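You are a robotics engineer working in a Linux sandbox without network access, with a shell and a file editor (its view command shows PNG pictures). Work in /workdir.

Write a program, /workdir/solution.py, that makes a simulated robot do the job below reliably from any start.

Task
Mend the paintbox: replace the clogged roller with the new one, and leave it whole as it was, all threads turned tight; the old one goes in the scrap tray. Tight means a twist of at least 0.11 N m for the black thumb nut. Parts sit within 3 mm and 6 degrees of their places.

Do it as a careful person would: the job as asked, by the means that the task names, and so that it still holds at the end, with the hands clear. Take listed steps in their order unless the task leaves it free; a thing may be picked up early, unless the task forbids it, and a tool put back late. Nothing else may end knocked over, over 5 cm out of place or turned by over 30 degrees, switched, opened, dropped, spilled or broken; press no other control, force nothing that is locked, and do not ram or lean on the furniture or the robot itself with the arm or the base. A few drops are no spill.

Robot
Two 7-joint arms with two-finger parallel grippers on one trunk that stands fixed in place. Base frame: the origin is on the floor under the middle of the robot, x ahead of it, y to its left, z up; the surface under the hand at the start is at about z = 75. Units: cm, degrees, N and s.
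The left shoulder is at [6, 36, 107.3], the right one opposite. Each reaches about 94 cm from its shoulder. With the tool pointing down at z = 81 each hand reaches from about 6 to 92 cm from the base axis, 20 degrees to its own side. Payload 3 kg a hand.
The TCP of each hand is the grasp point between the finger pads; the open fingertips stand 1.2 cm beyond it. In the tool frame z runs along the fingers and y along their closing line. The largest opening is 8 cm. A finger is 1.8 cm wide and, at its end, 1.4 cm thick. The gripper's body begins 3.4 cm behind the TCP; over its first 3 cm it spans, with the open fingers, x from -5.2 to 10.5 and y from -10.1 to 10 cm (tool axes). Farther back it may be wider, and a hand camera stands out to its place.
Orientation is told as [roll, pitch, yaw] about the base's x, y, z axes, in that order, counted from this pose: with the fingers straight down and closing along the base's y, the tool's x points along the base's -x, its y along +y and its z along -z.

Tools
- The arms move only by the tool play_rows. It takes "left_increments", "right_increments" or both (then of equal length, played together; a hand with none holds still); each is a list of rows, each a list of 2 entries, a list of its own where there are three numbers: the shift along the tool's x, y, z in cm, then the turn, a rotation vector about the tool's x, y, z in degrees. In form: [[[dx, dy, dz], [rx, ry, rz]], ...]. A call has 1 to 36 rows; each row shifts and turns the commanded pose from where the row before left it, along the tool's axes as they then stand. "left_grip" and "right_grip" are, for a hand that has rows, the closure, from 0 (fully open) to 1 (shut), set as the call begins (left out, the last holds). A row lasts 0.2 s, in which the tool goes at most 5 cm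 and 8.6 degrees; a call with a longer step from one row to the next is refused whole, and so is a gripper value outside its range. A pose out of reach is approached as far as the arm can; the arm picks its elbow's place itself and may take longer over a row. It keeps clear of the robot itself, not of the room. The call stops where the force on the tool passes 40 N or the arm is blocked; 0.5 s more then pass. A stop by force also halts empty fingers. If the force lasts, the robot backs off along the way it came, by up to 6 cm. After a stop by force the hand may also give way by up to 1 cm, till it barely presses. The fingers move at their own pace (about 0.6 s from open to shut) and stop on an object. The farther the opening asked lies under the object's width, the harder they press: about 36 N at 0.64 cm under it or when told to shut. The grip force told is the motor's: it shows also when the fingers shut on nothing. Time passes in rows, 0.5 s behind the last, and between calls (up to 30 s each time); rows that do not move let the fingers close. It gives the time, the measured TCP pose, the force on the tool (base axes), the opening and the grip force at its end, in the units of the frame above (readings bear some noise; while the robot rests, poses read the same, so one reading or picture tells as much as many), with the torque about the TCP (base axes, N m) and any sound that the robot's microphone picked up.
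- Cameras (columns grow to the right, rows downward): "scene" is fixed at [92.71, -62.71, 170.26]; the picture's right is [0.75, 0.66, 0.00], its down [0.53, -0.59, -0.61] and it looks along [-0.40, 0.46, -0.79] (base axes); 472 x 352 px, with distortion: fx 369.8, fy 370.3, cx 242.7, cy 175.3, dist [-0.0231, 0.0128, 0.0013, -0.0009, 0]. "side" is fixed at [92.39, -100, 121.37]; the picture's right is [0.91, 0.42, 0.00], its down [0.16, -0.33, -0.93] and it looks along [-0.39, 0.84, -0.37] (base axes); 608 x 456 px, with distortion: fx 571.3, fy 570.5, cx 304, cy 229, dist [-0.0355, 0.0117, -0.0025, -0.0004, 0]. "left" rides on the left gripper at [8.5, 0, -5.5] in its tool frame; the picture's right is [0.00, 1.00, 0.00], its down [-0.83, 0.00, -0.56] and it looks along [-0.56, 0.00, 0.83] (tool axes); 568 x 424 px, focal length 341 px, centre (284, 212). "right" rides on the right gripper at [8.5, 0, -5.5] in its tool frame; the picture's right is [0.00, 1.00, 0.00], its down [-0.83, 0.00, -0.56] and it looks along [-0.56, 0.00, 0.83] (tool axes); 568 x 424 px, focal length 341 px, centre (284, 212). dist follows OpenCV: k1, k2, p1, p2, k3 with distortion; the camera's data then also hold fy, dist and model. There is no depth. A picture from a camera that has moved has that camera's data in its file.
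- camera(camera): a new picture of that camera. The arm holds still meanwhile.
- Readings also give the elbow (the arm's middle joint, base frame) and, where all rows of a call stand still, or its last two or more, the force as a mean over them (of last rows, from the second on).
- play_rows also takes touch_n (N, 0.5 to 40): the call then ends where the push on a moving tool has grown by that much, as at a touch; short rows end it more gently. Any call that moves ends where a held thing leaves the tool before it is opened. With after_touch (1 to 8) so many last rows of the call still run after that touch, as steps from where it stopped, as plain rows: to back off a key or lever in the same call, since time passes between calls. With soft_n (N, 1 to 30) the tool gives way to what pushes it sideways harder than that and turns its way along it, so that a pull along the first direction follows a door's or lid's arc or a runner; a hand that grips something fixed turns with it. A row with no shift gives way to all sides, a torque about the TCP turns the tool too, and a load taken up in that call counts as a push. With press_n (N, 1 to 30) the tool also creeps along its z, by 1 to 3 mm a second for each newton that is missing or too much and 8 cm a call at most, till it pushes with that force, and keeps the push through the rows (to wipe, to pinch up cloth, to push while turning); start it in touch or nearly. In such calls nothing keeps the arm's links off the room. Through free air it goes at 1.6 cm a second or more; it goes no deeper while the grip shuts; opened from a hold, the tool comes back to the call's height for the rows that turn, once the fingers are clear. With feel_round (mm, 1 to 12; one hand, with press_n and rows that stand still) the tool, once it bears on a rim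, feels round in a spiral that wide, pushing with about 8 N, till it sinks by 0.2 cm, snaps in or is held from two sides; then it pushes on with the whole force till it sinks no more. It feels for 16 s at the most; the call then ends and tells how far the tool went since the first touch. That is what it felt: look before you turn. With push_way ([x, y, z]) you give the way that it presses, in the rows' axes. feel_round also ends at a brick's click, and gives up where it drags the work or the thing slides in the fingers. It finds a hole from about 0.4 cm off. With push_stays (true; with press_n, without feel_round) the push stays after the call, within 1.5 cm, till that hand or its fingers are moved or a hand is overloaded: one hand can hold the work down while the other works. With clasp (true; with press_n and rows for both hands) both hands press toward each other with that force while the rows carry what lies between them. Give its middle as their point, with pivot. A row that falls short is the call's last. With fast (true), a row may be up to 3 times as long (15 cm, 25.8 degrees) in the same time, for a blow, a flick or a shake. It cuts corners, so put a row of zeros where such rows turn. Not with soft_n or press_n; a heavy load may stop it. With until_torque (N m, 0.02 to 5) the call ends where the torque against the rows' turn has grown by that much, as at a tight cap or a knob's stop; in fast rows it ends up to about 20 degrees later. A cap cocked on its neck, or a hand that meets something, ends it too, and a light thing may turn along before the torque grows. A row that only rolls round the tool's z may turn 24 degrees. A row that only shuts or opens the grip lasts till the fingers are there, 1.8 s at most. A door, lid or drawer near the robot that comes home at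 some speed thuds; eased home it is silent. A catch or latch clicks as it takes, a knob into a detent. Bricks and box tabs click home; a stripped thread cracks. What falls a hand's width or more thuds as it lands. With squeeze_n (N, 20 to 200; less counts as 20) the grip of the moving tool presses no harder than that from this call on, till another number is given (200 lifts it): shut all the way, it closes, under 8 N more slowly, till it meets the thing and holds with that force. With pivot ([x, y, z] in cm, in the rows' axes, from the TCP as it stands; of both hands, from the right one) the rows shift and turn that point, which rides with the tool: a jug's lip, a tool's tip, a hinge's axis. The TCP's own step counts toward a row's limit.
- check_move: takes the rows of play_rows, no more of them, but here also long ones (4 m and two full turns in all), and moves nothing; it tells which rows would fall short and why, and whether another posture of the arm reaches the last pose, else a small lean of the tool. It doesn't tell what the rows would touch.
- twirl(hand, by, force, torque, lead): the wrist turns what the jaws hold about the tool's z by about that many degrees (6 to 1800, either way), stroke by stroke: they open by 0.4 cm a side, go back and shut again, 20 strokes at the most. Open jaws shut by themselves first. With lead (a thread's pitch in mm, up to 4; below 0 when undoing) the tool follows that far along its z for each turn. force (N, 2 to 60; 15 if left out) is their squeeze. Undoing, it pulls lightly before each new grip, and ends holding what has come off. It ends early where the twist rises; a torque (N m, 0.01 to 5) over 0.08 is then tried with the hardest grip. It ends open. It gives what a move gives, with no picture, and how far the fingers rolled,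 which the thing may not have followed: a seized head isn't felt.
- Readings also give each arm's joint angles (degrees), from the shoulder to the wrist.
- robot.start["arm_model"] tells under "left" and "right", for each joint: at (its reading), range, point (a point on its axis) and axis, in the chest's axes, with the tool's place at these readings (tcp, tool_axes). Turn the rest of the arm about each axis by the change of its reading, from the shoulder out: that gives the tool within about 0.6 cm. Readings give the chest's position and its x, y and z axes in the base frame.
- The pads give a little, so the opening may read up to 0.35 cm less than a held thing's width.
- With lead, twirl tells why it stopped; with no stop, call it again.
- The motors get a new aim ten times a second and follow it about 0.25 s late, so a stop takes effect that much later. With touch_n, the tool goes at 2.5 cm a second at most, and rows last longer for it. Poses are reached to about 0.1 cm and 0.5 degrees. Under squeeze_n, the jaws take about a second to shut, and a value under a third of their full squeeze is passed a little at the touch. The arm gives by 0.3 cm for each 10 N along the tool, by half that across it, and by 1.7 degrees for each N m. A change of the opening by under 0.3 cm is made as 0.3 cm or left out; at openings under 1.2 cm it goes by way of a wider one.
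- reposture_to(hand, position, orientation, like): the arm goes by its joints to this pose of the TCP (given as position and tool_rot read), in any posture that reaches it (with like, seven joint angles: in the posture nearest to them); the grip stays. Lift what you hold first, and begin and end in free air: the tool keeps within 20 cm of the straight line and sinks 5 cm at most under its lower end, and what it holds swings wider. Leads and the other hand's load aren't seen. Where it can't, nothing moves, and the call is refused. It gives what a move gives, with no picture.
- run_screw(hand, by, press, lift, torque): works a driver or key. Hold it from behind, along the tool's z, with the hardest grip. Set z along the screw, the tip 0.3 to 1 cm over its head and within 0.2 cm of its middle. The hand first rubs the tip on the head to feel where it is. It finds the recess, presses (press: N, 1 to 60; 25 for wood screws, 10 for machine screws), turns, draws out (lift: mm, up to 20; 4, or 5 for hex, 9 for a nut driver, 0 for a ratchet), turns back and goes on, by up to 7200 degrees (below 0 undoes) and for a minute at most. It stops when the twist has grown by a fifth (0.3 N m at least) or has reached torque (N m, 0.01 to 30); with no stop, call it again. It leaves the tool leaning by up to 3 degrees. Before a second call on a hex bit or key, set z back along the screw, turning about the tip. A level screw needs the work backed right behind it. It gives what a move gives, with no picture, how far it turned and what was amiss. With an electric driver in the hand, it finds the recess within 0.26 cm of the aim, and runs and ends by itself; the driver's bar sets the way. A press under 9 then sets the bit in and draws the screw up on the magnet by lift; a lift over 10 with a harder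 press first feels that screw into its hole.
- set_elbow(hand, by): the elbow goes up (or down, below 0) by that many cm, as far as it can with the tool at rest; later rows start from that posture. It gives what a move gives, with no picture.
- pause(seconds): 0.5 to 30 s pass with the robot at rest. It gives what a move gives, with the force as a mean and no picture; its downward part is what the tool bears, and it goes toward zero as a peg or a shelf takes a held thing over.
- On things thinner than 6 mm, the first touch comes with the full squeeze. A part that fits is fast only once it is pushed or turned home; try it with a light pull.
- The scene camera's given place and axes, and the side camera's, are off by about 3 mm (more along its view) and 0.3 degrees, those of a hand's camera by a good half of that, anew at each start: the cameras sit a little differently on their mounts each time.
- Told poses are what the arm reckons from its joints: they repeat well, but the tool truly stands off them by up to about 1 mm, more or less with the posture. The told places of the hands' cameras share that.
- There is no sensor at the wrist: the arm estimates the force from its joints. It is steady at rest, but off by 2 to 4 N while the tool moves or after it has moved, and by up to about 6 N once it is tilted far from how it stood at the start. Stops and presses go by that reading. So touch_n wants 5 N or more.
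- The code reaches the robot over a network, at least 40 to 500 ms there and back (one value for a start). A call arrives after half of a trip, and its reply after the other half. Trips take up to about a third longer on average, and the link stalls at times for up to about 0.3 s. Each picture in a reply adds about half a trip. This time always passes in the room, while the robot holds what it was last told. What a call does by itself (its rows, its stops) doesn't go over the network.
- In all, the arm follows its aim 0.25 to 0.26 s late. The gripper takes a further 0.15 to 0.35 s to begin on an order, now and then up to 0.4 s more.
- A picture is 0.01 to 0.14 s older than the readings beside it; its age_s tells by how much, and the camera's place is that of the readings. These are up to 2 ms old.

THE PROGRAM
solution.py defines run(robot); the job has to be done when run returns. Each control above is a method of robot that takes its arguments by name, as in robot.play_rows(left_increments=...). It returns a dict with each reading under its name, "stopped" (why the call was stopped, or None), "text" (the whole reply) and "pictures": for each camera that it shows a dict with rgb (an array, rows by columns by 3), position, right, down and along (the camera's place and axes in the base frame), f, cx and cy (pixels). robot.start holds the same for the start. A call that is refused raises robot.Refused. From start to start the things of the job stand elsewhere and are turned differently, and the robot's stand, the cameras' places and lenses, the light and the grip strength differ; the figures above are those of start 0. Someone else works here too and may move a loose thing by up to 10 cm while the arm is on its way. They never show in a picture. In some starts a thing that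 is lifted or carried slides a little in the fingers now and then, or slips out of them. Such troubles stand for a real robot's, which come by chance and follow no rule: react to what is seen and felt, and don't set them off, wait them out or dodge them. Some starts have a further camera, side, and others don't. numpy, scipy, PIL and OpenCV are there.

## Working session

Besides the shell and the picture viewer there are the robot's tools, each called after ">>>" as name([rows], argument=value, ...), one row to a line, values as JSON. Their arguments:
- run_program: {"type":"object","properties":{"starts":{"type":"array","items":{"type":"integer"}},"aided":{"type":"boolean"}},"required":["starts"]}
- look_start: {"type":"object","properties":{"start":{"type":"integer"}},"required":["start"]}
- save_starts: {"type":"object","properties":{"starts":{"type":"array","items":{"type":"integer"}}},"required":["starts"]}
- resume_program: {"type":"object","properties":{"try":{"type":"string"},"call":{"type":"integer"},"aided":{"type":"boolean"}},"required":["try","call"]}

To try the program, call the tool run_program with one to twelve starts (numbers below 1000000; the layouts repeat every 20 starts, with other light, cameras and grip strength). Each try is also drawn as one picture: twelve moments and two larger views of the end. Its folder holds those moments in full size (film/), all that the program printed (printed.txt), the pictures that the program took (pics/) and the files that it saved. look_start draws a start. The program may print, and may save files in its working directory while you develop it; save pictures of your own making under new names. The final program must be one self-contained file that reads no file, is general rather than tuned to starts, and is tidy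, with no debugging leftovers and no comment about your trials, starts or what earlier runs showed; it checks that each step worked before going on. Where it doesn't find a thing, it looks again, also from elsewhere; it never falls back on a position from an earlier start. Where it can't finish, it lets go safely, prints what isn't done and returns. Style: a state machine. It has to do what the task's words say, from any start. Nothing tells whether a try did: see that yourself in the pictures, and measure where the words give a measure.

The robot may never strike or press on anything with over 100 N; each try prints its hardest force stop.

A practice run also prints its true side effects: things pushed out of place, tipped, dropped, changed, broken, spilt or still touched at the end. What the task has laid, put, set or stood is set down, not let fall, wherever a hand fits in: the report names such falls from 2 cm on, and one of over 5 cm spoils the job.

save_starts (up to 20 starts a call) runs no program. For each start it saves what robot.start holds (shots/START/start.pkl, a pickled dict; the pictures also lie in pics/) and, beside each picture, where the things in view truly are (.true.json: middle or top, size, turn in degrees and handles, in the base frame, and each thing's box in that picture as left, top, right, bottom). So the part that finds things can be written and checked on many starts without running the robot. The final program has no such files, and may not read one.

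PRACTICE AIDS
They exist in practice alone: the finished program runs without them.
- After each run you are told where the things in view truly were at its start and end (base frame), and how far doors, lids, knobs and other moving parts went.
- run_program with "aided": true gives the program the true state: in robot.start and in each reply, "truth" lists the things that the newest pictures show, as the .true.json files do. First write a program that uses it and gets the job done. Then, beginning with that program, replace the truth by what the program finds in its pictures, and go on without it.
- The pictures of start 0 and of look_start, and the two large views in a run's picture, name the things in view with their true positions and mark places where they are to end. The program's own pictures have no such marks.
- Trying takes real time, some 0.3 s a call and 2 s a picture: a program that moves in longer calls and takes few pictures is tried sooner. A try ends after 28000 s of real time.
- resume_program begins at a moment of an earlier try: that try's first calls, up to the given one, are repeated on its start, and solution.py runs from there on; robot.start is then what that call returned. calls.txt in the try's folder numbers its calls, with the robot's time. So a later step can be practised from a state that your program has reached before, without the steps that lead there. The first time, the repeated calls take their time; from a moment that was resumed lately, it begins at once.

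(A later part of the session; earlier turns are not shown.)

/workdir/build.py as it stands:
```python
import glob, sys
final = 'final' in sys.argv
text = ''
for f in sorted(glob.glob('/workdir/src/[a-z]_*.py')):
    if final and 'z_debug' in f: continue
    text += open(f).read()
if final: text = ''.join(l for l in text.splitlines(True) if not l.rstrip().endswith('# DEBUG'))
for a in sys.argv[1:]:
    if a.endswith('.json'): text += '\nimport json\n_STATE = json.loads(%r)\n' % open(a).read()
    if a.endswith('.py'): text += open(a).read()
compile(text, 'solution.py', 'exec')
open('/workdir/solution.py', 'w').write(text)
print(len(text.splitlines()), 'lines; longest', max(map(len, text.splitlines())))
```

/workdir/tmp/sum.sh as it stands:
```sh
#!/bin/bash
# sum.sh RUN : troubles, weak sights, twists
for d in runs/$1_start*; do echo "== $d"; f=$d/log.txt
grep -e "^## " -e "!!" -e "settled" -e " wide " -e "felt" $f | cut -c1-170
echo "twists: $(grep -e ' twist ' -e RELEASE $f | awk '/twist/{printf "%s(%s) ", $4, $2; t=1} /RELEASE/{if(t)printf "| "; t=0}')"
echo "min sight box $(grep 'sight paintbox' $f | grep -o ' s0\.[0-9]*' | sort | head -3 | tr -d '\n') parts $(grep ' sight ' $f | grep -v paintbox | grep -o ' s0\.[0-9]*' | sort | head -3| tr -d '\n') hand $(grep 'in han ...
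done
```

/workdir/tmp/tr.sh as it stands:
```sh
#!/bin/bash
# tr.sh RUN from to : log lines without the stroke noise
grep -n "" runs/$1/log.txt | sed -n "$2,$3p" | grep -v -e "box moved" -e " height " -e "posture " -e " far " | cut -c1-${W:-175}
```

```bash
cd /workdir; grep -E "^[0-9]+ [A-Z_]+ " runs/030_start47/log.txt | awk '{printf "%s:%s ", $1, $2}'; echo; bash tmp/sum.sh 030
```

```text
1174:CHOOSE 1179:PLAN 1184:APPROACH 1196:GRASP 1204:LIFT 1208:CARRY 1218:SET_ON_STUD 1226:TAKE_BACK 1229:LIFT 1232:CARRY 1238:SET_DOWN 1243:RELEASE 1246:CHOOSE 1252:PLAN 1274:CALIBRATE 1291:PLAN 1306:APPROACH 1318:GRASP 1319:LIFT 1323:CARRY 1333:SET_DOWN 1338:RELEASE 1341:CHOOSE 1349:PLAN 1363:APPROACH 1380:GRASP 1381:LIFT 1385:CARRY 1395:SET_DOWN 1400:RELEASE 1404:CHOOSE 1408:PLAN 1410:APPROACH 1422:GRASP 1430:LIFT 1434:CARRY 1444:SET_ON_STUD 1450:BEGIN_TURNING 1452:SCREW 1541:TIGHTEN 1597:RELEASE 1600:CHOOSE 1606:PLAN 1608:APPROACH 1620:GRASP 1628:LIFT 1632:CARRY 1640:SET_ON_STUD 1648:TAKE_BACK 1651:LIFT 1654:CARRY 1660:SET_DOWN 1665:RELEASE 1668:CHOOSE 1673:PLAN 1687:APPROACH 1699:GRASP 1701:LIFT 1704:CARRY 1716:SET_DOWN 1721:RELEASE 1724:CHOOSE 1732:PLAN 1733:APPROACH 1748:GRASP 1749:LIFT 1753:CARRY 1762:SET_DOWN 1768:RELEASE 1771:CHOOSE 1775:PLAN 1778:APPROACH 1790:GRASP 1798:LIFT 1802:CARRY 1812:SET_ON_STUD 1819:BEGIN_TURNING 1821:SCREW 1910:TIGHTEN 1947:RELEASE 1951:CHOOSE 1951:FINISH 
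== runs/030_start47
    v71 wide second nut [47.02, 5.05, 76.09] yaw -174.6 s0.73 c0.81 v1.00 m0.66  T[46.9, 5.0, 76.1] -89.0/90
## The paintbox is mended.
twists: 0.14(-0.017) 0.05(-0.014) 0.19(-0.008) | 0.07(-0.021) 0.19(-0.040) | 
min sight box  s0.75 s0.77 s0.78 parts  s0.72 s0.75 s0.80 hand  s0.69 s0.70 s0.70 height  s0.78 s0.79 s0.82 boxh  s0.68 s0.76 seated  s0.88 s0.93 gauge 0.81 0.81  tray 
```

```bash
cd /workdir; python3 build.py; rm -rf tmp/src_031; cp -r src tmp/src_031
```

```text
1874 lines; longest 241
```

>>> run_program(starts=[106,107,109,113,114,115,116,117,118,119])

```text
start 106: the program ran to its end; ended at 1893 s after 1058 calls; force stops 0; side effects: none; picture: runs/031_start106/film.png
truly, at the start (base frame, cm): paintbox middle [50.4, 5.0, 77.8], turned 61.0 degrees; new roller middle [64.1, 1.2, 77.7], turned 65.0 degrees; roller cover middle [50.4, 5.0, 80.0], turned 61.0 degrees; black thumb nut middle [47.8, 0.5, 80.2], turned 61.0 degrees; black thumb nut middle [52.9, 9.6, 80.2], turned 61.0 degrees; clogged roller middle [50.4, 5.0, 78.4], turned 61.0 degrees; scrap tin top [49.0, 33.2, 75.4], turned -64.0 degrees; leaflet middle [49.0, -32.3, 88.3], turned -92.0 degrees; scrap tray middle [49.0, 33.2, 76.4], turned -64.0 degrees; roller rest middle [64.1, 1.2, 76.4], turned 65.0 degrees; brown whisker middle [68.8, 30.5, 75.6], turned -62.0 degrees; brown whisker middle [69.4, 25.5, 75.6], turned 74.0 degrees; brown nose middle [70.1, 28.1, 75.5], turned 96.0 degrees; brown cat holder middle [69.3, 28.0, 75.3], turned 96.0 degrees; rivet press ram middle [79.0, 40.0, 89.5], slid to -0.0 (shut 0.0, open 2.6); crooked brown whisker middle [70.9, 30.9, 75.6], turned 144.0 degrees
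truly, at the end (base frame, cm): paintbox middle [50.4, 5.0, 77.8], turned 61.0 degrees; new roller middle [50.3, 5.0, 78.4], turned -119.0 degrees; roller cover middle [50.5, 5.0, 80.0], turned 61.0 degrees; black thumb nut middle [47.8, 0.5, 80.2], turned 132.0 degrees; black thumb nut middle [52.9, 9.6, 80.2], turned -132.0 degrees; clogged roller middle [49.2, 33.5, 77.0], turned 26.0 degrees; scrap tin top [49.0, 33.2, 75.4], turned -64.0 degrees; leaflet middle [49.0, -32.3, 88.3], turned -92.0 degrees
truly, parts that move: rivet press ram slides from 0 (shut) to 26 (open) mm: -0 at the start, -0 to -0 on the way, -0 at the end; rivet press lever turns from 0 (shut) to 55 (open) degrees: -0 at the start, -0 to -0 on the way, -0 at the end
Trouble in state approach: the new roller isn't where it was
Trouble in state set_on_stud: the second nut didn't go onto its stud
Trouble in state set_on_stud: the second nut didn't go onto its stud
Trouble in state approach: the second nut isn't where it was
The paintbox is mended.

start 107: the program ran to its end; ended at 1072 s after 641 calls; force stops 0; side effects: none; picture: runs/031_start107/film.png
truly, at the start (base frame, cm): paintbox middle [63.5, 1.4, 77.8], turned 93.0 degrees; new roller middle [68.6, -12.2, 77.7], turned 80.0 degrees; roller cover middle [63.5, 1.4, 80.0], turned 93.0 degrees; black thumb nut middle [63.8, -3.7, 80.2], turned 93.0 degrees; black thumb nut middle [63.2, 6.6, 80.2], turned 93.0 degrees; clogged roller middle [63.5, 1.4, 78.4], turned 93.0 degrees; scrap tin top [58.4, 26.7, 75.4], turned -107.0 degrees; leaflet middle [52.0, -41.2, 88.3], turned -90.0 degrees; roller rest middle [68.6, -12.2, 76.4], turned 80.0 degrees; scrap tray middle [58.4, 26.7, 76.4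], turned -107.0 degrees; rivet press ram middle [84.0, 30.0, 89.5], slid to -0.0 (shut 0.0, open 2.6); rivet press lever middle [87.8, 33.4, 103.9], turned to -0.0 degrees (shut 0.0, open 55.0); brown whisker middle [73.8, 20.4, 75.6], turned -62.0 degrees; brown whisker middle [74.4, 15.5, 75.6], turned 74.0 degrees; brown cat holder middle [74.4, 18.0, 75.3], turned 96.0 degrees; crooked brown whisker middle [75.9, 20.9, 75.6], turned 144.0 degrees
truly, at the end (base frame, cm): paintbox middle [63.5, 1.5, 77.8], turned 93.0 degrees; new roller middle [63.4, 1.5, 78.4], turned 93.0 degrees; roller cover middle [63.5, 1.6, 80.0], turned 93.0 degrees; black thumb nut middle [63.7, -3.7, 80.2], turned 69.0 degrees; black thumb nut middle [63.2, 6.7, 80.2], turned 128.0 degrees; clogged roller middle [58.3, 26.9, 77.0], turned 73.0 degrees; scrap tin top [58.4, 26.7, 75.4], turned -107.0 degrees; leaflet middle [52.0, -41.2, 88.3], turned -90.0 degrees
truly, parts that move: rivet press ram slides from 0 (shut) to 26 (open) mm: -0 at the start, -0 to -0 on the way, -0 at the end; rivet press lever turns from 0 (shut) to 55 (open) degrees: -0 at the start, -0 to -0 on the way, -0 at the end
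The paintbox is mended.

start 109: the program ran to its end; ended at 959 s after 649 calls; force stops 0; side effects: none; picture: runs/031_start109/film.png
truly, at the start (base frame, cm): paintbox middle [53.0, 13.2, 77.8], turned 86.0 degrees; new roller middle [59.3, -0.8, 77.7], turned 76.0 degrees; roller cover middle [53.0, 13.2, 80.0], turned 86.0 degrees; black thumb nut middle [52.6, 8.0, 80.2], turned 86.0 degrees; black thumb nut middle [53.4, 18.4, 80.2], turned 86.0 degrees; clogged roller middle [53.0, 13.2, 78.4], turned 86.0 degrees; scrap tin top [44.2, 32.5, 75.4], turned -83.0 degrees; roller rest middle [59.3, -0.8, 76.4], turned 76.0 degrees; scrap tray middle [44.2, 32.5, 76.4], turned -83.0 degrees; rivet press lever middle [77.8, 43.4, 103.9], turned to -0.0 degrees (shut 0.0, open 55.0); rivet press ram middle [74.0, 40.0, 89.5], slid to -0.0 (shut 0.0, open 2.6); leather patch middle [73.7, -0.3, 75.6], turned 105.0 degrees; leather patch middle [73.7, -0.5, 75.4], turned 107.0 degrees; leather patch middle [73.7, -0.5, 75.2], turned 107.0 degrees; leather patch middle [73.8, -0.1, 75.3], turned 104.0 degrees; brown whisker middle [63.8, 30.5, 75.6], turned -62.0 degrees
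truly, at the end (base frame, cm): paintbox middle [53.0, 13.1, 77.8], turned 85.0 degrees; new roller middle [53.0, 13.1, 78.4], turned 85.0 degrees; roller cover middle [53.1, 13.2, 80.0], turned 85.0 degrees; black thumb nut middle [52.6, 8.0, 80.2], turned 159.0 degrees; black thumb nut middle [53.5, 18.3, 80.2], turned 65.0 degrees; clogged roller middle [44.1, 32.4, 77.0], turned -174.0 degrees; scrap tin top [44.2, 32.5, 75.4], turned -83.0 degrees; leaflet middle [43.1, -36.9, 88.3], turned -92.0 degrees
truly, parts that move: rivet press lever turns from 0 (shut) to 55 (open) degrees: -0 at the start, -0 to -0 on the way, -0 at the end; rivet press ram slides from 0 (shut) to 26 (open) mm: -0 at the start, -0 to -0 on the way, -0 at the end
The paintbox is mended.

start 113: the program ran to its end; ended at 960 s after 635 calls; force stops 0; side effects: none; picture: runs/031_start113/film.png
truly, at the start (base frame, cm): paintbox middle [51.7, -6.8, 77.8], turned 134.0 degrees; new roller middle [61.0, -20.9, 77.7], turned 95.0 degrees; roller cover middle [51.7, -6.8, 80.0], turned 134.0 degrees; black thumb nut middle [55.3, -10.6, 80.2], turned 134.0 degrees; black thumb nut middle [48.1, -3.0, 80.2], turned 134.0 degrees; clogged roller middle [51.7, -6.8, 78.4], turned 134.0 degrees; scrap tin top [49.0, 12.3, 75.4], turned -76.0 degrees; scrap tray middle [49.0, 12.3, 76.4], turned -76.0 degrees; leaflet middle [44.7, -47.8, 88.3], turned -92.0 degrees; rivet press ram middle [74.0, 25.0, 89.5], slid to -0.0 (shut 0.0, open 2.6); brown whisker middle [63.8, 15.5, 75.6], turned -62.0 degrees; crooked brown whisker middle [65.9, 15.9, 75.6], turned 144.0 degrees; brown nose middle [65.1, 13.1, 75.5], turned 96.0 degrees; brown cat holder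 middle [64.3, 13.0, 75.3], turned 96.0 degrees; brown whisker middle [64.4, 10.5, 75.6], turned 74.0 degrees; rivet press lever middle [77.8, 28.4, 103.9], turned to -0.0 degrees (shut 0.0, open 55.0)
truly, at the end (base frame, cm): paintbox middle [51.7, -6.8, 77.8], turned 134.0 degrees; new roller middle [51.8, -6.7, 78.4], turned -46.0 degrees; roller cover middle [51.7, -6.7, 80.0], turned 134.0 degrees; black thumb nut middle [55.3, -10.5, 80.2], turned 143.0 degrees; black thumb nut middle [48.1, -3.0, 80.2], turned -133.0 degrees; clogged roller middle [49.2, 12.5, 77.0], turned 15.0 degrees; scrap tin top [49.0, 12.3, 75.4], turned -76.0 degrees; leaflet middle [44.7, -47.8, 88.3], turned -92.0 degrees
truly, parts that move: rivet press ram slides from 0 (shut) to 26 (open) mm: -0 at the start, -0 to -0 on the way, -0 at the end; rivet press lever turns from 0 (shut) to 55 (open) degrees: -0 at the start, -0 to -0 on the way, -0 at the end; hot stamp lever turns from 0 (shut) to 55 (open) degrees: -0 at the start, -0 to -0 on the way, -0 at the end
The paintbox is mended.

start 114: the program ran to its end; ended at 1275 s after 665 calls; force stops 0; side effects: none; picture: runs/031_start114/film.png
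truly, at the start (base frame, cm): paintbox middle [54.5, 3.0, 77.8], turned 57.0 degrees; new roller middle [62.3, -13.2, 77.7], turned 112.0 degrees; roller cover middle [54.5, 3.0, 80.0], turned 57.0 degrees; black thumb nut middle [51.7, -1.4, 80.2], turned 57.0 degrees; black thumb nut middle [57.3, 7.4, 80.2], turned 57.0 degrees; clogged roller middle [54.5, 3.0, 78.4], turned 57.0 degrees; scrap tin top [47.4, 30.0, 75.4], turned -92.0 degrees; leaflet middle [45.4, -38.9, 88.3], turned -90.0 degrees; roller rest middle [62.3, -13.2, 76.4], turned 112.0 degrees; scrap tray middle [47.4, 30.0, 76.4], turned -92.0 degrees; rivet press ram middle [74.0, 35.0, 89.5], slid to -0.0 (shut 0.0, open 2.6); leather patch middle [73.7, -5.3, 75.6], turned 105.0 degrees; leather patch middle [73.7, -5.5, 75.4], turned 107.0 degrees; rivet press lever middle [77.8, 38.4, 103.9], turned to -0.0 degrees (shut 0.0, open 55.0); leather patch middle [73.7, -5.5, 75.2], turned 107.0 degrees; leather patch middle [73.8, -5.1, 75.3], turned 104.0 degrees
truly, at the end (base frame, cm): paintbox middle [54.5, 3.1, 77.8], turned 57.0 degrees; new roller middle [54.6, 3.0, 78.4], turned 57.0 degrees; roller cover middle [54.7, 3.1, 80.0], turned 57.0 degrees; black thumb nut middle [51.7, -1.3, 80.2], turned 41.0 degrees; black thumb nut middle [57.4, 7.4, 80.2], turned 70.0 degrees; clogged roller middle [47.2, 30.1, 77.0], turned 43.0 degrees; scrap tin top [47.4, 30.0, 75.4], turned -92.0 degrees; leaflet middle [45.4, -38.9, 88.3], turned -90.0 degrees
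truly, parts that move: rivet press ram slides from 0 (shut) to 26 (open) mm: -0 at the start, -0 to -0 on the way, -0 at the end; rivet press lever turns from 0 (shut) to 55 (open) degrees: -0 at the start, -0 to -0 on the way, -0 at the end
The paintbox is mended.

start 115: the program ran to its end; ended at 1143 s after 685 calls; force stops 0; side effects: none; picture: runs/031_start115/film.png
truly, at the start (base frame, cm): paintbox middle [48.7, 7.1, 77.8], turned 47.0 degrees; new roller middle [51.7, -11.1, 77.7], turned 52.0 degrees; roller cover middle [48.7, 7.1, 80.0], turned 47.0 degrees; black thumb nut middle [45.1, 3.3, 80.2], turned 47.0 degrees; black thumb nut middle [52.2, 10.9, 80.2], turned 47.0 degrees; clogged roller middle [48.7, 7.1, 78.4], turned 47.0 degrees; scrap tin top [41.4, 28.0, 75.4], turned -62.0 degrees; rivet press lever middle [72.8, 38.4, 103.9], turned to -0.0 degrees (shut 0.0, open 55.0); rivet press ram middle [69.0, 35.0, 89.5], slid to -0.0 (shut 0.0, open 2.6); roller rest middle [51.7, -11.1, 76.4], turned 52.0 degrees; brown whisker middle [58.8, 25.4, 75.6], turned -62.0 degrees; leather patch middle [68.7, -5.4, 75.6], turned 105.0 degrees; leather patch middle [68.7, -5.5, 75.4], turned 106.0 degrees; crooked brown whisker middle [60.9, 25.9, 75.6], turned 144.0 degrees; leather patch middle [68.7, -5.5, 75.2], turned 107.0 degrees; leather patch middle [68.8, -5.1, 75.3], turned 104.0 degrees
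truly, at the end (base frame, cm): paintbox middle [48.7, 7.3, 77.8], turned 48.0 degrees; new roller middle [48.6, 7.3, 78.4], turned 48.0 degrees; roller cover middle [48.7, 7.3, 80.0], turned 48.0 degrees; black thumb nut middle [45.2, 3.4, 80.2], turned 56.0 degrees; black thumb nut middle [52.2, 11.1, 80.2], turned 52.0 degrees; clogged roller middle [41.4, 28.0, 77.0], turned -107.0 degrees; scrap tin top [41.4, 28.0, 75.4], turned -62.0 degrees; leaflet middle [43.7, -41.8, 88.3], turned -90.0 degrees; rivet press lever middle [72.8, 38.4, 103.9], turned to -0.0 degrees (shut 0.0, open 55.0)
truly, parts that move: rivet press lever turns from 0 (shut) to 55 (open) degrees: -0 at the start, -0 to -0 on the way, -0 at the end; rivet press ram slides from 0 (shut) to 26 (open) mm: -0 at the start, -0 to -0 on the way, -0 at the end
Trouble in state set_on_stud: the second nut didn't go onto its stud
Trouble in state set_on_stud: the second nut didn't go onto its stud
Trouble in state recover: stopped in row 5 (left hand): the held thing left the tool; the commanded pose is now the measured one
The paintbox is mended.

start 116: the program ran to its end; ended at 1036 s after 645 calls; force stops 0; side effects: none; picture: runs/031_start116/film.png
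truly, at the start (base frame, cm): paintbox middle [40.5, -6.1, 77.8], turned 131.0 degrees; new roller middle [57.6, -22.0, 77.7], turned 82.0 degrees; roller cover middle [40.5, -6.1, 80.0], turned 131.0 degrees; black thumb nut middle [43.9, -10.1, 80.2], turned 131.0 degrees; black thumb nut middle [37.1, -2.2, 80.2], turned 131.0 degrees; clogged roller middle [40.5, -6.1, 78.4], turned 131.0 degrees; scrap tin top [45.3, 11.1, 75.4], turned -89.0 degrees; rivet press lever middle [72.8, 23.4, 103.9], turned to -0.0 degrees (shut 0.0, open 55.0); rivet press ram middle [69.0, 20.0, 89.5], slid to -0.0 (shut 0.0, open 2.6); scrap tray middle [45.3, 11.1, 76.4], turned -89.0 degrees; brown whisker middle [58.8, 10.4, 75.6], turned -62.0 degrees; brown whisker middle [59.4, 5.5, 75.6], turned 74.0 degrees; brown nose middle [60.1, 8.1, 75.5], turned 96.0 degrees; brown cat holder middle [59.4, 8.0, 75.3], turned 96.0 degrees; crooked brown whisker middle [60.9, 10.9, 75.6], turned 144.0 degrees; brown whisker middle [61.3, 5.7, 75.6], turned -62.0 degrees
truly, at the end (base frame, cm): paintbox middle [40.5, -5.5, 77.8], turned 127.0 degrees; new roller middle [40.5, -5.6, 78.4], turned 127.0 degrees; roller cover middle [40.4, -5.5, 80.0], turned 127.0 degrees; black thumb nut middle [43.6, -9.7, 80.2], turned -100.0 degrees; black thumb nut middle [37.4, -1.3, 80.2], turned 141.0 degrees; clogged roller middle [45.5, 11.2, 77.0], turned 1.0 degrees; scrap tin top [45.3, 11.1, 75.4], turned -89.0 degrees; leaflet middle [41.4, -54.6, 88.3], turned -84.0 degrees; hot stamp lever middle [71.9, 47.6, 105.0], turned to -0.0 degrees (shut 0.0, open 55.0); hot stamp press plug middle [55.0, 71.8, 92.0], turned 0.0 degrees
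truly, parts that move: rivet press lever turns from 0 (shut) to 55 (open) degrees: -0 at the start, -0 to -0 on the way, -0 at the end; rivet press ram slides from 0 (shut) to 26 (open) mm: -0 at the start, -0 to -0 on the way, -0 at the end; hot stamp lever turns from 0 (shut) to 55 (open) degrees: -0 at the start, -0 to -0 on the way, -0 at the end; hot stamp ram slides from 0 (shut) to 26 (open) mm: -0 at the start, -0 to -0 on the way, -0 at the end
The paintbox is mended.

start 117: the program ran to its end; ended at 1116 s after 713 calls; force stops 0; side effects: none; picture: runs/031_start117/film.png
truly, at the start (base frame, cm): paintbox middle [44.4, -1.6, 77.8], turned 104.0 degrees; new roller middle [57.7, -17.5, 77.7], turned 81.0 degrees; roller cover middle [44.4, -1.6, 80.0], turned 104.0 degrees; black thumb nut middle [45.7, -6.6, 80.2], turned 104.0 degrees; black thumb nut middle [43.1, 3.4, 80.2], turned 104.0 degrees; clogged roller middle [44.4, -1.6, 78.4], turned 104.0 degrees; scrap tin top [44.1, 19.9, 75.4], turned -77.0 degrees; rivet press lever middle [72.8, 28.4, 103.9], turned to -0.0 degrees (shut 0.0, open 55.0); rivet press ram middle [69.0, 25.0, 89.5], slid to -0.0 (shut 0.0, open 2.6); brown whisker middle [58.8, 15.5, 75.6], turned -62.0 degrees; crooked brown whisker middle [60.9, 15.9, 75.6], turned 144.0 degrees; brown nose middle [60.1, 13.1, 75.5], turned 96.0 degrees; brown cat holder middle [59.3, 13.0, 75.3], turned 96.0 degrees; roller rest middle [57.7, -17.5, 76.4], turned 81.0 degrees; brown whisker middle [59.4, 10.5, 75.6], turned 74.0 degrees; brown whisker middle [61.3, 10.7, 75.6], turned -62.0 degrees
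truly, at the end (base frame, cm): paintbox middle [44.3, -1.6, 77.8], turned 104.0 degrees; new roller middle [44.3, -1.6, 78.4], turned 104.0 degrees; roller cover middle [44.3, -1.6, 80.0], turned 104.0 degrees; black thumb nut middle [45.6, -6.6, 80.2], turned 116.0 degrees; black thumb nut middle [43.1, 3.5, 80.2], turned 113.0 degrees; clogged roller middle [44.2, 20.0, 77.0], turned -32.0 degrees; scrap tin top [44.1, 19.9, 75.4], turned -77.0 degrees; leaflet middle [38.5, -50.1, 88.3], turned -87.0 degrees; hot stamp lever middle [71.9, 52.6, 105.0], turned to -0.0 degrees (shut 0.0, open 55.0)
truly, parts that move: rivet press lever turns from 0 (shut) to 55 (open) degrees: -0 at the start, -0 to -0 on the way, -0 at the end; rivet press ram slides from 0 (shut) to 26 (open) mm: -0 at the start, -0 to -0 on the way, -0 at the end; hot stamp lever turns from 0 (shut) to 55 (open) degrees: -0 at the start, -0 to -0 on the way, -0 at the end
Trouble in state approach: the second nut isn't where it was
The paintbox is mended.

start 118: the program ran to its end; ended at 1247 s after 791 calls; force stops 0; side effects: none; picture: runs/031_start118/film.png
truly, at the start (base frame, cm): paintbox middle [55.4, 4.7, 77.8], turned 54.0 degrees; new roller middle [59.6, -10.0, 77.7], turned 75.0 degrees; roller cover middle [55.4, 4.7, 80.0], turned 54.0 degrees; black thumb nut middle [52.3, 0.5, 80.2], turned 54.0 degrees; black thumb nut middle [58.4, 8.9, 80.2], turned 54.0 degrees; clogged roller middle [55.4, 4.7, 78.4], turned 54.0 degrees; scrap tin top [40.2, 24.5, 75.4], turned -81.0 degrees; rivet press lever middle [77.8, 38.4, 103.9], turned to -0.0 degrees (shut 0.0, open 55.0); rivet press ram middle [74.0, 35.0, 89.5], slid to -0.0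 (shut 0.0, open 2.6); roller rest middle [59.6, -10.0, 76.4], turned 75.0 degrees; brown whisker middle [63.8, 25.5, 75.6], turned -62.0 degrees; leather patch middle [73.7, -5.3, 75.6], turned 105.0 degrees; leather patch middle [73.7, -5.5, 75.4], turned 107.0 degrees; crooked brown whisker middle [65.9, 25.9, 75.6], turned 144.0 degrees; leather patch middle [73.7, -5.5, 75.2], turned 107.0 degrees; leather patch middle [73.8, -5.1, 75.3], turned 104.0 degrees
truly, at the end (base frame, cm): paintbox middle [55.3, 4.7, 77.8], turned 53.0 degrees; new roller middle [55.2, 4.8, 78.4], turned 54.0 degrees; roller cover middle [55.3, 4.7, 80.0], turned 54.0 degrees; black thumb nut middle [52.2, 0.5, 80.2], turned 69.0 degrees; black thumb nut middle [58.4, 8.9, 80.2], turned -2.0 degrees; clogged roller middle [41.2, 24.8, 77.0], turned -36.0 degrees; scrap tin top [40.2, 24.5, 75.4], turned -81.0 degrees; leaflet middle [44.3, -40.4, 88.3], turned -84.0 degrees
truly, parts that move: rivet press lever turns from 0 (shut) to 55 (open) degrees: -0 at the start, -0 to -0 on the way, -0 at the end; rivet press ram slides from 0 (shut) to 26 (open) mm: -0 at the start, -0 to -0 on the way, -0 at the end
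Trouble in state carry: stopped in row 5 (left hand): the held thing left the tool; the commanded pose is now the measured one
The paintbox is mended.

start 119: the program ran to its end; ended at 1055 s after 694 calls; force stops 0; side effects: none; picture: runs/031_start119/film.png
truly, at the start (base frame, cm): paintbox middle [51.3, -3.8, 77.8], turned 113.0 degrees; new roller middle [53.7, -18.8, 77.7], turned 68.0 degrees; roller cover middle [51.3, -3.8, 80.0], turned 113.0 degrees; black thumb nut middle [53.4, -8.6, 80.2], turned 113.0 degrees; black thumb nut middle [49.3, 1.0, 80.2], turned 113.0 degrees; clogged roller middle [51.3, -3.8, 78.4], turned 113.0 degrees; scrap tin top [41.1, 18.3, 75.4], turned -76.0 degrees; rivet press lever middle [72.8, 28.4, 103.9], turned to -0.0 degrees (shut 0.0, open 55.0); rivet press ram middle [69.0, 25.0, 89.5], slid to -0.0 (shut 0.0, open 2.6); brown whisker middle [58.8, 15.4, 75.6], turned -62.0 degrees; brown whisker middle [59.4, 10.5, 75.6], turned 74.0 degrees; brown nose middle [60.1, 13.1, 75.5], turned 96.0 degrees; brown cat holder middle [59.4, 13.0, 75.3], turned 96.0 degrees; crooked brown whisker middle [60.9, 15.9, 75.6], turned 144.0 degrees; scrap tray middle [41.1, 18.3, 76.4], turned -76.0 degrees; brown whisker middle [61.3, 10.7, 75.6], turned -62.0 degrees
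truly, at the end (base frame, cm): paintbox middle [51.3, -4.0, 77.8], turned 113.0 degrees; new roller middle [51.2, -4.0, 78.4], turned -67.0 degrees; roller cover middle [51.2, -4.0, 80.0], turned 113.0 degrees; black thumb nut middle [53.3, -8.8, 80.2], turned -154.0 degrees; black thumb nut middle [49.3, 0.8, 80.2], turned -154.0 degrees; clogged roller middle [41.4, 18.6, 77.0], turned 14.0 degrees; scrap tin top [41.1, 18.3, 75.4], turned -76.0 degrees; leaflet middle [41.5, -49.5, 88.3], turned -93.0 degrees; hot stamp lever middle [71.9, 52.6, 105.0], turned to -0.0 degrees (shut 0.0, open 55.0)
truly, parts that move: rivet press lever turns from 0 (shut) to 55 (open) degrees: -0 at the start, -0 to -0 on the way, -0 at the end; rivet press ram slides from 0 (shut) to 26 (open) mm: -0 at the start, -0 to -0 on the way, -0 at the end; hot stamp lever turns from 0 (shut) to 55 (open) degrees: -0 at the start, -0 to -0 on the way, -0 at the end
Trouble in state approach: the new roller isn't where it was
The paintbox is mended.
```

```bash
cd /workdir; bash tmp/sum.sh 031
```

```text
== runs/031_start106
    v75 wide new roller [63.94, 0.99, 77.7] yaw 155.6 s0.35 c0.53 v1.00 m0.26  
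## Trouble in state approach: the new roller isn't where it was
    settled new roller in roller rest [64.21, 1.09, 77.66] axis [0.9, -0.43, 0.0] astray False
    v117 wide paintbox [50.53, 4.88, 75.02] yaw 61.0 s0.73 c0.72 v0.76 m0.62  
## Trouble in state set_on_stud: the second nut didn't go onto its stud
## Trouble in state set_on_stud: the second nut didn't go onto its stud
    v163 wide second nut [44.96, 19.46, 75.7] yaw -90.0 s0.30 c0.47 v1.00 m0.20  
## Trouble in state approach: the second nut isn't where it was
    settled second nut in table [44.44, 18.96, 75.61] axis [0.02, -0.04, 1.0] astray True
## The paintbox is mended.
twists: 0.28(-0.014) 0.19(-0.018) | 0.21(-0.052) 0.27(-0.054) | 
min sight box  s0.74 s0.80 s0.82 parts  s0.10 s0.35 s0.77 hand  s0.42 s0.54 s0.58 height  s0.73 s0.75 s0.76 boxh  s0.69 s0.72 seated  s0.92 s0.93 gauge 0.77 0.77  tray  m0.87 m0.86
== runs/031_start107
## The paintbox is mended.
twists: 0.14(0.003) 0.08(0.008) | 0.21(0.033) 0.14(0.044) | 
min sight box  s0.79 s0.82 s0.83 parts  s0.82 s0.83 s0.86 hand  s0.77 s0.78 s0.78 height  s0.75 s0.76 s0.78 boxh  s0.69 s0.70 seated  s0.83 s0.91 gauge 0.83 0.85  tray  m0.69 m0.81
== runs/031_start109
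## The paintbox is mended.
twists: 0.22(0.012) 0.09(0.014) | 0.18(0.022) 0.25(0.027) | 
min sight box  s0.79 s0.79 s0.79 parts  s0.80 s0.80 s0.81 hand  s0.72 s0.73 s0.76 height  s0.72 s0.77 s0.78 boxh  s0.75 s0.76 seated  s0.89 s0.92 gauge 0.73 0.75  tray  m0.72 m0.72
== runs/031_start113
## The paintbox is mended.
twists: 0.17(0.027) 0.24(0.020) | 0.18(0.022) 0.20(0.023) | 
min sight box  s0.78 s0.79 s0.81 parts  s0.81 s0.89 s0.89 hand  s0.70 s0.72 s0.74 height  s0.76 s0.76 s0.79 boxh  s0.72 s0.76 seated  s0.86 s0.91 gauge 0.77 0.78  tray  m0.75 m0.71
== runs/031_start114
## The paintbox is mended.
twists: 0.08(-0.084) 0.09(-0.077) 0.20(-0.068) | 0.13(-0.033) 0.13(-0.034) | 
min sight box  s0.78 s0.83 s0.84 parts  s0.81 s0.82 s0.88 hand  s0.70 s0.71 s0.74 height  s0.74 s0.76 s0.77 boxh  s0.70 s0.73 seated  s0.87 s0.89 gauge 0.72 0.8  tray  m0.77 m0.80
== runs/031_start115
## Trouble in state set_on_stud: the second nut didn't go onto its stud
    !! 911.3 the left tool went since the first touch: [-0.09, 0.02, -0.41] | stopped in row 3 (left hand): it sank and bears again, or is held from two sides; the comman
    felt err [-0.14, 0.01, 0.26] [-0.1, -0.2, -0.3] F [-2.7, -2.3, 0.2] open 2.15 J [24.0, 23.0, 4.0, 132.0, -3.0, 25.0, -43.0]
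## Trouble in state set_on_stud: the second nut didn't go onto its stud
    !! 914.0 stopped in row 5 (left hand): the held thing left the tool; the commanded pose is now the measured one
## Trouble in state recover: stopped in row 5 (left hand): the held thing left the tool; the commanded pose is now the measured one
    settled second nut in paintbox [52.29, 11.03, 80.82] axis [0.02, -0.05, 1.0] astray False
## The paintbox is mended.
twists: 0.18(-0.017) 0.23(-0.020) | 0.13(-0.025) 0.19(-0.019) | 
min sight box  s0.79 s0.80 s0.81 parts  s0.74 s0.80 s0.81 hand  s0.46 s0.53 s0.59 height  s0.78 s0.80 s0.80 boxh  s0.73 s0.75 seated  s0.82 s0.90 gauge 0.75 0.78  tray  m0.74 m0.71
== runs/031_start116
    !! 659.0 the left tool went since the first touch: [-0.03, 0.29, -0.49] | stopped in row 3 (left hand): it sank and bears again, or is held from two sides; the comman
    felt err [0.0, 0.22, 0.17] [-0.4, 0.1, -0.3] F [-0.3, 1.1, -1.1] open 2.13 J [47.0, 31.0, 3.0, 117.0, -3.0, 32.0, -57.0]
## The paintbox is mended.
twists: 0.14(0.056) 0.22(0.056) | 0.17(0.091) 0.16(0.078) | 
min sight box  s0.78 s0.81 s0.82 parts  s0.81 s0.84 s0.86 hand  s0.58 s0.66 s0.75 height  s0.77 s0.80 s0.81 boxh  s0.71 s0.72 seated  s0.85 s0.94 gauge 0.74 0.83  tray  m0.69 m0.68
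== runs/031_start117
    v95 wide second nut [35.03, -12.51, 75.7] yaw -0.0 s0.09 c0.00 v1.00 m0.00  
## Trouble in state approach: the second nut isn't where it was
    settled second nut in table [31.71, -3.55, 75.68] axis [-0.0, -0.04, 1.0] astray True
## The paintbox is mended.
twists: 0.13(0.043) 0.16(0.036) | 0.13(0.058) 0.07(0.052) 0.17(0.057) | 
min sight box  s0.76 s0.84 s0.84 parts  s0.10 s0.82 s0.83 hand  s0.67 s0.69 s0.71 height  s0.73 s0.81 s0.82 boxh  s0.76 s0.80 seated  s0.85 s0.89 gauge 0.83 0.85  tray  m0.80 m0.78
== runs/031_start118
    !! 212.4 stopped in row 5 (left hand): the held thing left the tool; the commanded pose is now the measured one
## Trouble in state carry: stopped in row 5 (left hand): the held thing left the tool; the commanded pose is now the measured one
    settled second nut in table [52.28, 10.25, 75.75] axis [-0.03, -0.03, 1.0] astray True
    v77 wide paintbox [55.43, 4.91, 75.02] yaw 54.0 s0.71 c0.79 v0.89 m0.64  
    v119 wide second nut [37.0, 2.54, 76.09] yaw 179.6 s0.75 c0.61 v1.00 m0.59  
## The paintbox is mended.
twists: 0.17(0.034) 0.21(0.033) | 0.17(0.001) 0.12(0.010) | 
min sight box  s0.73 s0.75 s0.75 parts  s0.73 s0.75 s0.78 hand  s0.65 s0.66 s0.68 height  s0.71 s0.72 s0.72 boxh  s0.50 s0.52 seated  s0.81 s0.89 gauge 0.74 0.75  tray  m0.69 m0.74
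== runs/031_start119
    v56 wide new roller [53.44, -18.95, 77.7] yaw 151.4 s0.33 c0.51 v1.00 m0.24  
## Trouble in state approach: the new roller isn't where it was
    !! 573.6 left hand out of reach, approached as far as the arm can: row 16 (row 16: the arm would meet the other arm; short by 2.7 cm and 0.0 degrees)
    settled new roller in roller rest [53.67, -18.99, 77.69] axis [0.93, -0.38, -0.0] astray False
    v87 wide paintbox [51.29, -4.0, 74.99] yaw 112.4 s0.72 c0.73 v0.91 m0.62  
## The paintbox is mended.
twists: 0.20(0.060) 0.25(0.077) | 0.30(0.068) 0.23(0.070) | 
min sight box  s0.71 s0.82 s0.83 parts  s0.51 s0.86 s0.86 hand  s0.70 s0.71 s0.72 height  s0.74 s0.79 s0.81 boxh  s0.77 s0.77 seated  s0.81 s0.90 gauge 0.66 0.8  tray  m0.86 m0.71
```

```bash
cd /workdir; for s in 106 115; do f=runs/031_start$s/log.txt; n=$(grep -n "didn't go onto" $f | head -1 | cut -d: -f1); echo "=== $s"; W=200 bash tmp/tr.sh 031_start$s $((n-24)) $((n+38)) | grep -v -e " close "; done
```

```text
=== 106
456:1384 RELEASE first nut left
457:    v148 sight paintbox [50.54, 4.86, 75.03] yaw 60.8 s0.90 c0.71 v0.85 m0.76  
458:    v148 gauge [50.536, 4.839, 75.009] yaw 60.73 tilt [0.16, -0.05] moved [-0.0, -0.019, -0.025] sup [0.92] 
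459:    v148 seated first nut [47.95, 0.35, 80.26] yaw 60.8 s0.94 c0.55 v1.00 m0.69 off [0.02, 0.07, 0.05] [2.6, -1.3, 0.0] 
460:1390 CHOOSE first nut left
461:1395 PLAN second nut left
462:    plan left room 2.5 joints [-35.0, 23.0, 78.0, 93.0, -8.0, 97.0, 46.0] stroke 90 cpu 133
464:1401 APPROACH second nut left
465:    v150 sight second nut [42.55, 20.08, 75.7] yaw -75.0 s0.97 c0.46 v1.00 m0.66  
466:    v151 sight second nut [42.55, 20.09, 75.7] yaw -75.0 s0.87 c0.46 v1.00 m0.59  
467:    at part err [-0.04, -0.02, 0.04] [-0.1, 0.2, -0.4] F [-0.3, 0.1, 1.2] open 2.81 J [-44.0, 38.0, 53.0, 147.0, -75.0, 30.0, 0.0]
468:1416 GRASP second nut left
469:1429 LIFT second nut left
470:    v154 in hand second nut [42.5, 20.07, 83.91] yaw -120.0 s0.67 c0.96 v0.72 m0.65 grip [-0.065, -0.006, 0.554] [-0.0, 0.0, -0.0] 
471:1434 CARRY second nut left
472:    v155 in hand second nut [53.12, 9.35, 83.84] yaw 0.6 s0.79 c0.92 v0.72 m0.76 grip [-0.065, -0.008, 0.654] [-0.0, 0.0, -0.0] 
473:    v155 sight paintbox [50.56, 4.92, 75.0] yaw 60.8 s0.90 c0.80 v0.80 m0.81  
474:    v156 in hand second nut [53.1, 9.49, 82.2] yaw -89.4 s0.58 c0.99 v0.72 m0.57 grip [-0.065, -0.015, 0.667] [-0.0, 0.0, -0.0] 
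475:    v156 sight paintbox [50.57, 4.88, 74.95] yaw 61.1 s0.82 c0.82 v0.61 m0.74  
476:    v156 gauge [50.56, 4.875, 74.916] yaw 60.92 tilt [0.37, 0.07] moved [-0.012, -0.005, -0.032] sup [0.84, 0.78] 
477:1448 SET_ON_STUD second nut left
478:    over err [0.03, -0.03, 0.87] [0.2, 0.1, 0.1] F [0.7, 0.9, 1.5] open 2.13 J [-30.0, 44.0, 58.0, 124.0, -56.0, 45.0, -23.0]
479:    down err [0.06, -0.02, 0.81] [0.2, 0.2, 0.1] F [-0.1, 0.0, 1.7] open 2.13 J [-30.0, 44.0, 58.0, 124.0, -56.0, 45.0, -23.0]
480:## Trouble in state set_on_stud: the second nut didn't go onto its stud
481:1454 RECOVER second nut left
482:1457 CARRY second nut left
483:    v157 in hand second nut [53.18, 9.49, 83.82] yaw 1.3 s0.74 c0.93 v0.72 m0.71 grip [-0.065, -0.012, 0.658] [-0.0, 0.0, -0.0] 
484:    v157 sight paintbox [50.56, 4.92, 74.97] yaw 60.9 s0.91 c0.80 v0.79 m0.81  
485:    v158 in hand second nut [53.13, 9.5, 82.19] yaw -89.2 s0.42 c1.00 v0.72 m0.42 grip [-0.065, -0.018, 0.643] [-0.0, 0.0, -0.0] 
486:    v158 sight paintbox [50.59, 4.88, 74.95] yaw 61.2 s0.83 c0.81 v0.61 m0.75  
487:    v158 gauge [50.571, 4.873, 74.904] yaw 61.00 tilt [0.2, 0.13] moved [-0.017, -0.007, -0.045] sup [0.85, 0.77] 
488:1470 SET_ON_STUD second nut left
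489:    over err [-0.06, -0.08, 0.93] [-0.1, 0.2, -0.2] F [0.6, 0.6, 0.8] open 2.13 J [-30.0, 43.0, 57.0, 125.0, -55.0, 44.0, -24.0]
490:    down err [-0.0, -0.06, 0.82] [-0.1, 0.2, -0.2] F [0.6, -0.4, 1.2] open 2.13 J [-29.0, 43.0, 57.0, 125.0, -55.0, 44.0, -24.0]
491:## Trouble in state set_on_stud: the second nut didn't go onto its stud
492:1476 RECOVER second nut left
493:1479 CARRY second nut left
494:    v159 in hand second nut [50.06, 19.95, 77.57] yaw -89.9 s0.54 c0.92 v0.73 m0.52 grip [-0.065, -0.017, 0.786] [-0.0, 0.0, -0.0] 
495:1485 SET_DOWN second nut left
496:    over err [0.01, 0.04, 1.64] [-0.0, -0.0, -0.4] F [1.0, -0.4, 0.6] open 2.13 J [-41.0, 39.0, 52.0, 137.0, -63.0, 34.0, -27.0]
497:    down err [-0.01, 0.01, 0.17] [-0.0, -0.0, -0.4] F [0.0, 0.3, 1.1] open 2.13 J [-39.0, 41.0, 50.0, 136.0, -66.0, 34.0, -25.0]
498:1493 RELEASE second nut left
499:    v160 sight second nut [49.97, 19.79, 75.7] yaw -90.0 s0.87 c0.30 v1.00 m0.47  
500:1497 CHOOSE second nut left
501:1504 PLAN second nut left
502:    plan left room 4.2 joints [-82.0, -28.0, 97.0, 91.0, 32.0, 105.0, 13.0] stroke 90 cpu 136
504:1509 APPROACH second nut left
505:    v162 sight second nut [49.96, 19.74, 75.7] yaw -90.0 s0.97 c0.53 v1.00 m0.70  
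506:    v163 sight second nut [49.99, 19.73, 75.7] yaw -90.0 s0.10 c0.00 v1.00 m0.00  
507:    v163 wide second nut [44.96, 19.46, 75.7] yaw -90.0 s0.30 c0.47 v1.00 m0.20  
508:## Trouble in state approach: the second nut isn't where it was
509:1521 RECOVER second nut left
510:1526 SEARCH second nut left
=== 115
282:828 RELEASE first nut left
283:    v92 sight paintbox [48.73, 7.1, 75.04] yaw 47.2 s0.90 c0.98 v0.72 m0.89  
284:    v92 gauge [48.706, 7.087, 75.035] yaw 47.27 tilt [0.36, -0.02] moved [-0.021, -0.009, -0.004] sup [0.89] 
285:    v92 seated first nut [45.21, 3.26, 80.24] yaw 47.3 s0.90 c0.99 v1.00 m0.89 off [-0.0, 0.0, -0.02] [-0.1, -0.5, 0.0] 
286:832 CHOOSE first nut left
287:838 PLAN second nut left
288:    plan left room 2.8 joints [46.0, 7.0, -16.0, 93.0, 12.0, 97.0, 29.0] stroke 90 cpu 57
290:840 APPROACH second nut left
291:    v94 sight second nut [35.04, -2.5, 75.7] yaw -0.0 s0.94 c0.80 v1.00 m0.84  
292:    v95 sight second nut [35.0, -2.5, 75.7] yaw 0.0 s0.81 c0.72 v1.00 m0.69  
293:    at part err [0.01, 0.01, -0.02] [-0.0, -0.0, 0.2] F [-0.9, -0.3, 2.5] open 2.72 J [58.0, 26.0, -4.0, 139.0, 7.0, 15.0, 48.0]
294:853 GRASP second nut left
295:863 LIFT second nut left
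296:    v98 in hand second nut [34.96, -2.4, 84.05] yaw -44.9 s0.70 c0.77 v0.70 m0.62 grip [0.044, 0.002, 0.419] [-0.0, 0.0, 0.0] 
297:867 CARRY second nut left
298:    v99 in hand second nut [52.41, 10.85, 84.0] yaw -162.7 s0.59 c0.96 v0.70 m0.58 grip [0.044, 0.008, 0.491] [-0.0, 0.0, -0.0] 
299:    v99 sight paintbox [48.78, 7.1, 74.96] yaw 47.1 s0.93 c0.72 v0.69 m0.79  
300:    v100 in hand second nut [52.34, 10.92, 82.24] yaw -73.1 s0.62 c0.77 v0.70 m0.55 grip [0.044, 0.005, 0.417] [-0.0, 0.0, -0.0] 
301:    v100 sight paintbox [48.82, 7.15, 75.01] yaw 47.2 s0.90 c0.68 v0.81 m0.74  
302:    v100 gauge [48.811, 7.13, 74.99] yaw 47.10 tilt [0.2, 0.13] moved [-0.013, -0.023, -0.023] sup [0.9, 0.86] 
303:879 SET_ON_STUD second nut left
304:    over err [-0.05, -0.03, 0.92] [-0.0, -0.1, 0.2] F [-0.5, 0.7, 1.1] open 2.13 J [24.0, 22.0, 4.0, 132.0, -3.0, 26.0, -42.0]
305:    down err [-0.03, -0.08, 0.76] [-0.0, -0.1, 0.2] F [-0.4, 0.4, 0.5] open 2.13 J [24.0, 22.0, 4.0, 132.0, -3.0, 26.0, -42.0]
306:## Trouble in state set_on_stud: the second nut didn't go onto its stud
307:885 RECOVER second nut left
308:888 CARRY second nut left
309:    v101 in hand second nut [52.42, 10.93, 84.13] yaw -162.6 s0.46 c0.97 v0.71 m0.46 grip [0.044, 0.001, 0.393] [-0.0, 0.0, -0.0] 
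310:    v101 sight paintbox [48.78, 7.11, 74.98] yaw 47.1 s0.92 c0.71 v0.68 m0.78  
311:    v102 in hand second nut [52.33, 10.92, 82.12] yaw -72.9 s0.53 c0.67 v0.71 m0.44 grip [0.044, -0.002, 0.384] [-0.1, 0.0, -0.0] 
312:    v102 sight paintbox [48.83, 7.15, 75.01] yaw 47.2 s0.89 c0.70 v0.80 m0.75  
313:    v102 gauge [48.814, 7.136, 75.001] yaw 47.12 tilt [0.22, 0.1] moved [-0.014, -0.016, -0.014] sup [0.9, 0.86] 
314:898 SET_ON_STUD second nut left
315:    over err [-0.06, -0.02, 0.93] [-0.1, -0.2, -0.0] F [-1.1, 0.1, 1.0] open 2.13 J [24.0, 22.0, 4.0, 132.0, -2.0, 26.0, -43.0]
316:    down err [-0.07, 0.01, 0.66] [-0.1, 0.3, -0.0] F [-1.4, -0.5, 0.0] open 2.13 J [24.0, 22.0, 4.0, 132.0, -2.0, 26.0, -43.0]
317:    !! 911.3 the left tool went since the first touch: [-0.09, 0.02, -0.41] | stopped in row 3 (left hand): it sank and bears again, or is held from two sides; the commanded pose is now the measur
318:    felt err [-0.14, 0.01, 0.26] [-0.1, -0.2, -0.3] F [-2.7, -2.3, 0.2] open 2.15 J [24.0, 23.0, 4.0, 132.0, -3.0, 25.0, -43.0]
319:## Trouble in state set_on_stud: the second nut didn't go onto its stud
320:911 RECOVER second nut left
321:    !! 914.0 stopped in row 5 (left hand): the held thing left the tool; the commanded pose is now the measured one
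322:## Trouble in state recover: stopped in row 5 (left hand): the held thing left the tool; the commanded pose is now the measured one
323:918 SEARCH second nut left
335:    settled second nut in paintbox [52.29, 11.03, 80.82] axis [0.02, -0.05, 1.0] astray False
336:944 CHOOSE second nut left
337:967 PLAN second nut left
338:    plan left room 3.6 joints [-35.0, 22.0, 78.0, 93.0, -8.0, 97.0, 46.0] stroke 270 cpu 89
340:971 APPROACH second nut left
341:    v108 sight paintbox [48.79, 7.23, 75.0] yaw 47.5 s0.91 c0.84 v0.83 m0.83  
342:    v109 sight paintbox [48.8, 7.18, 74.99] yaw 47.8 s0.86 c0.79 v0.69 m0.76  
343:    v109 gauge [48.809, 7.219, 74.98] yaw 47.77 tilt [0.0, -0.33] moved [0.013, 0.044, -0.011] sup [0.9, 0.78] 
344:    at part err [0.03, -0.03, -0.01] [0.1, 0.0, -0.5] F [-1.7, 0.4, 2.5] open 2.79 J [-33.0, 44.0, 59.0, 127.0, -60.0, 44.0, -35.0]
```

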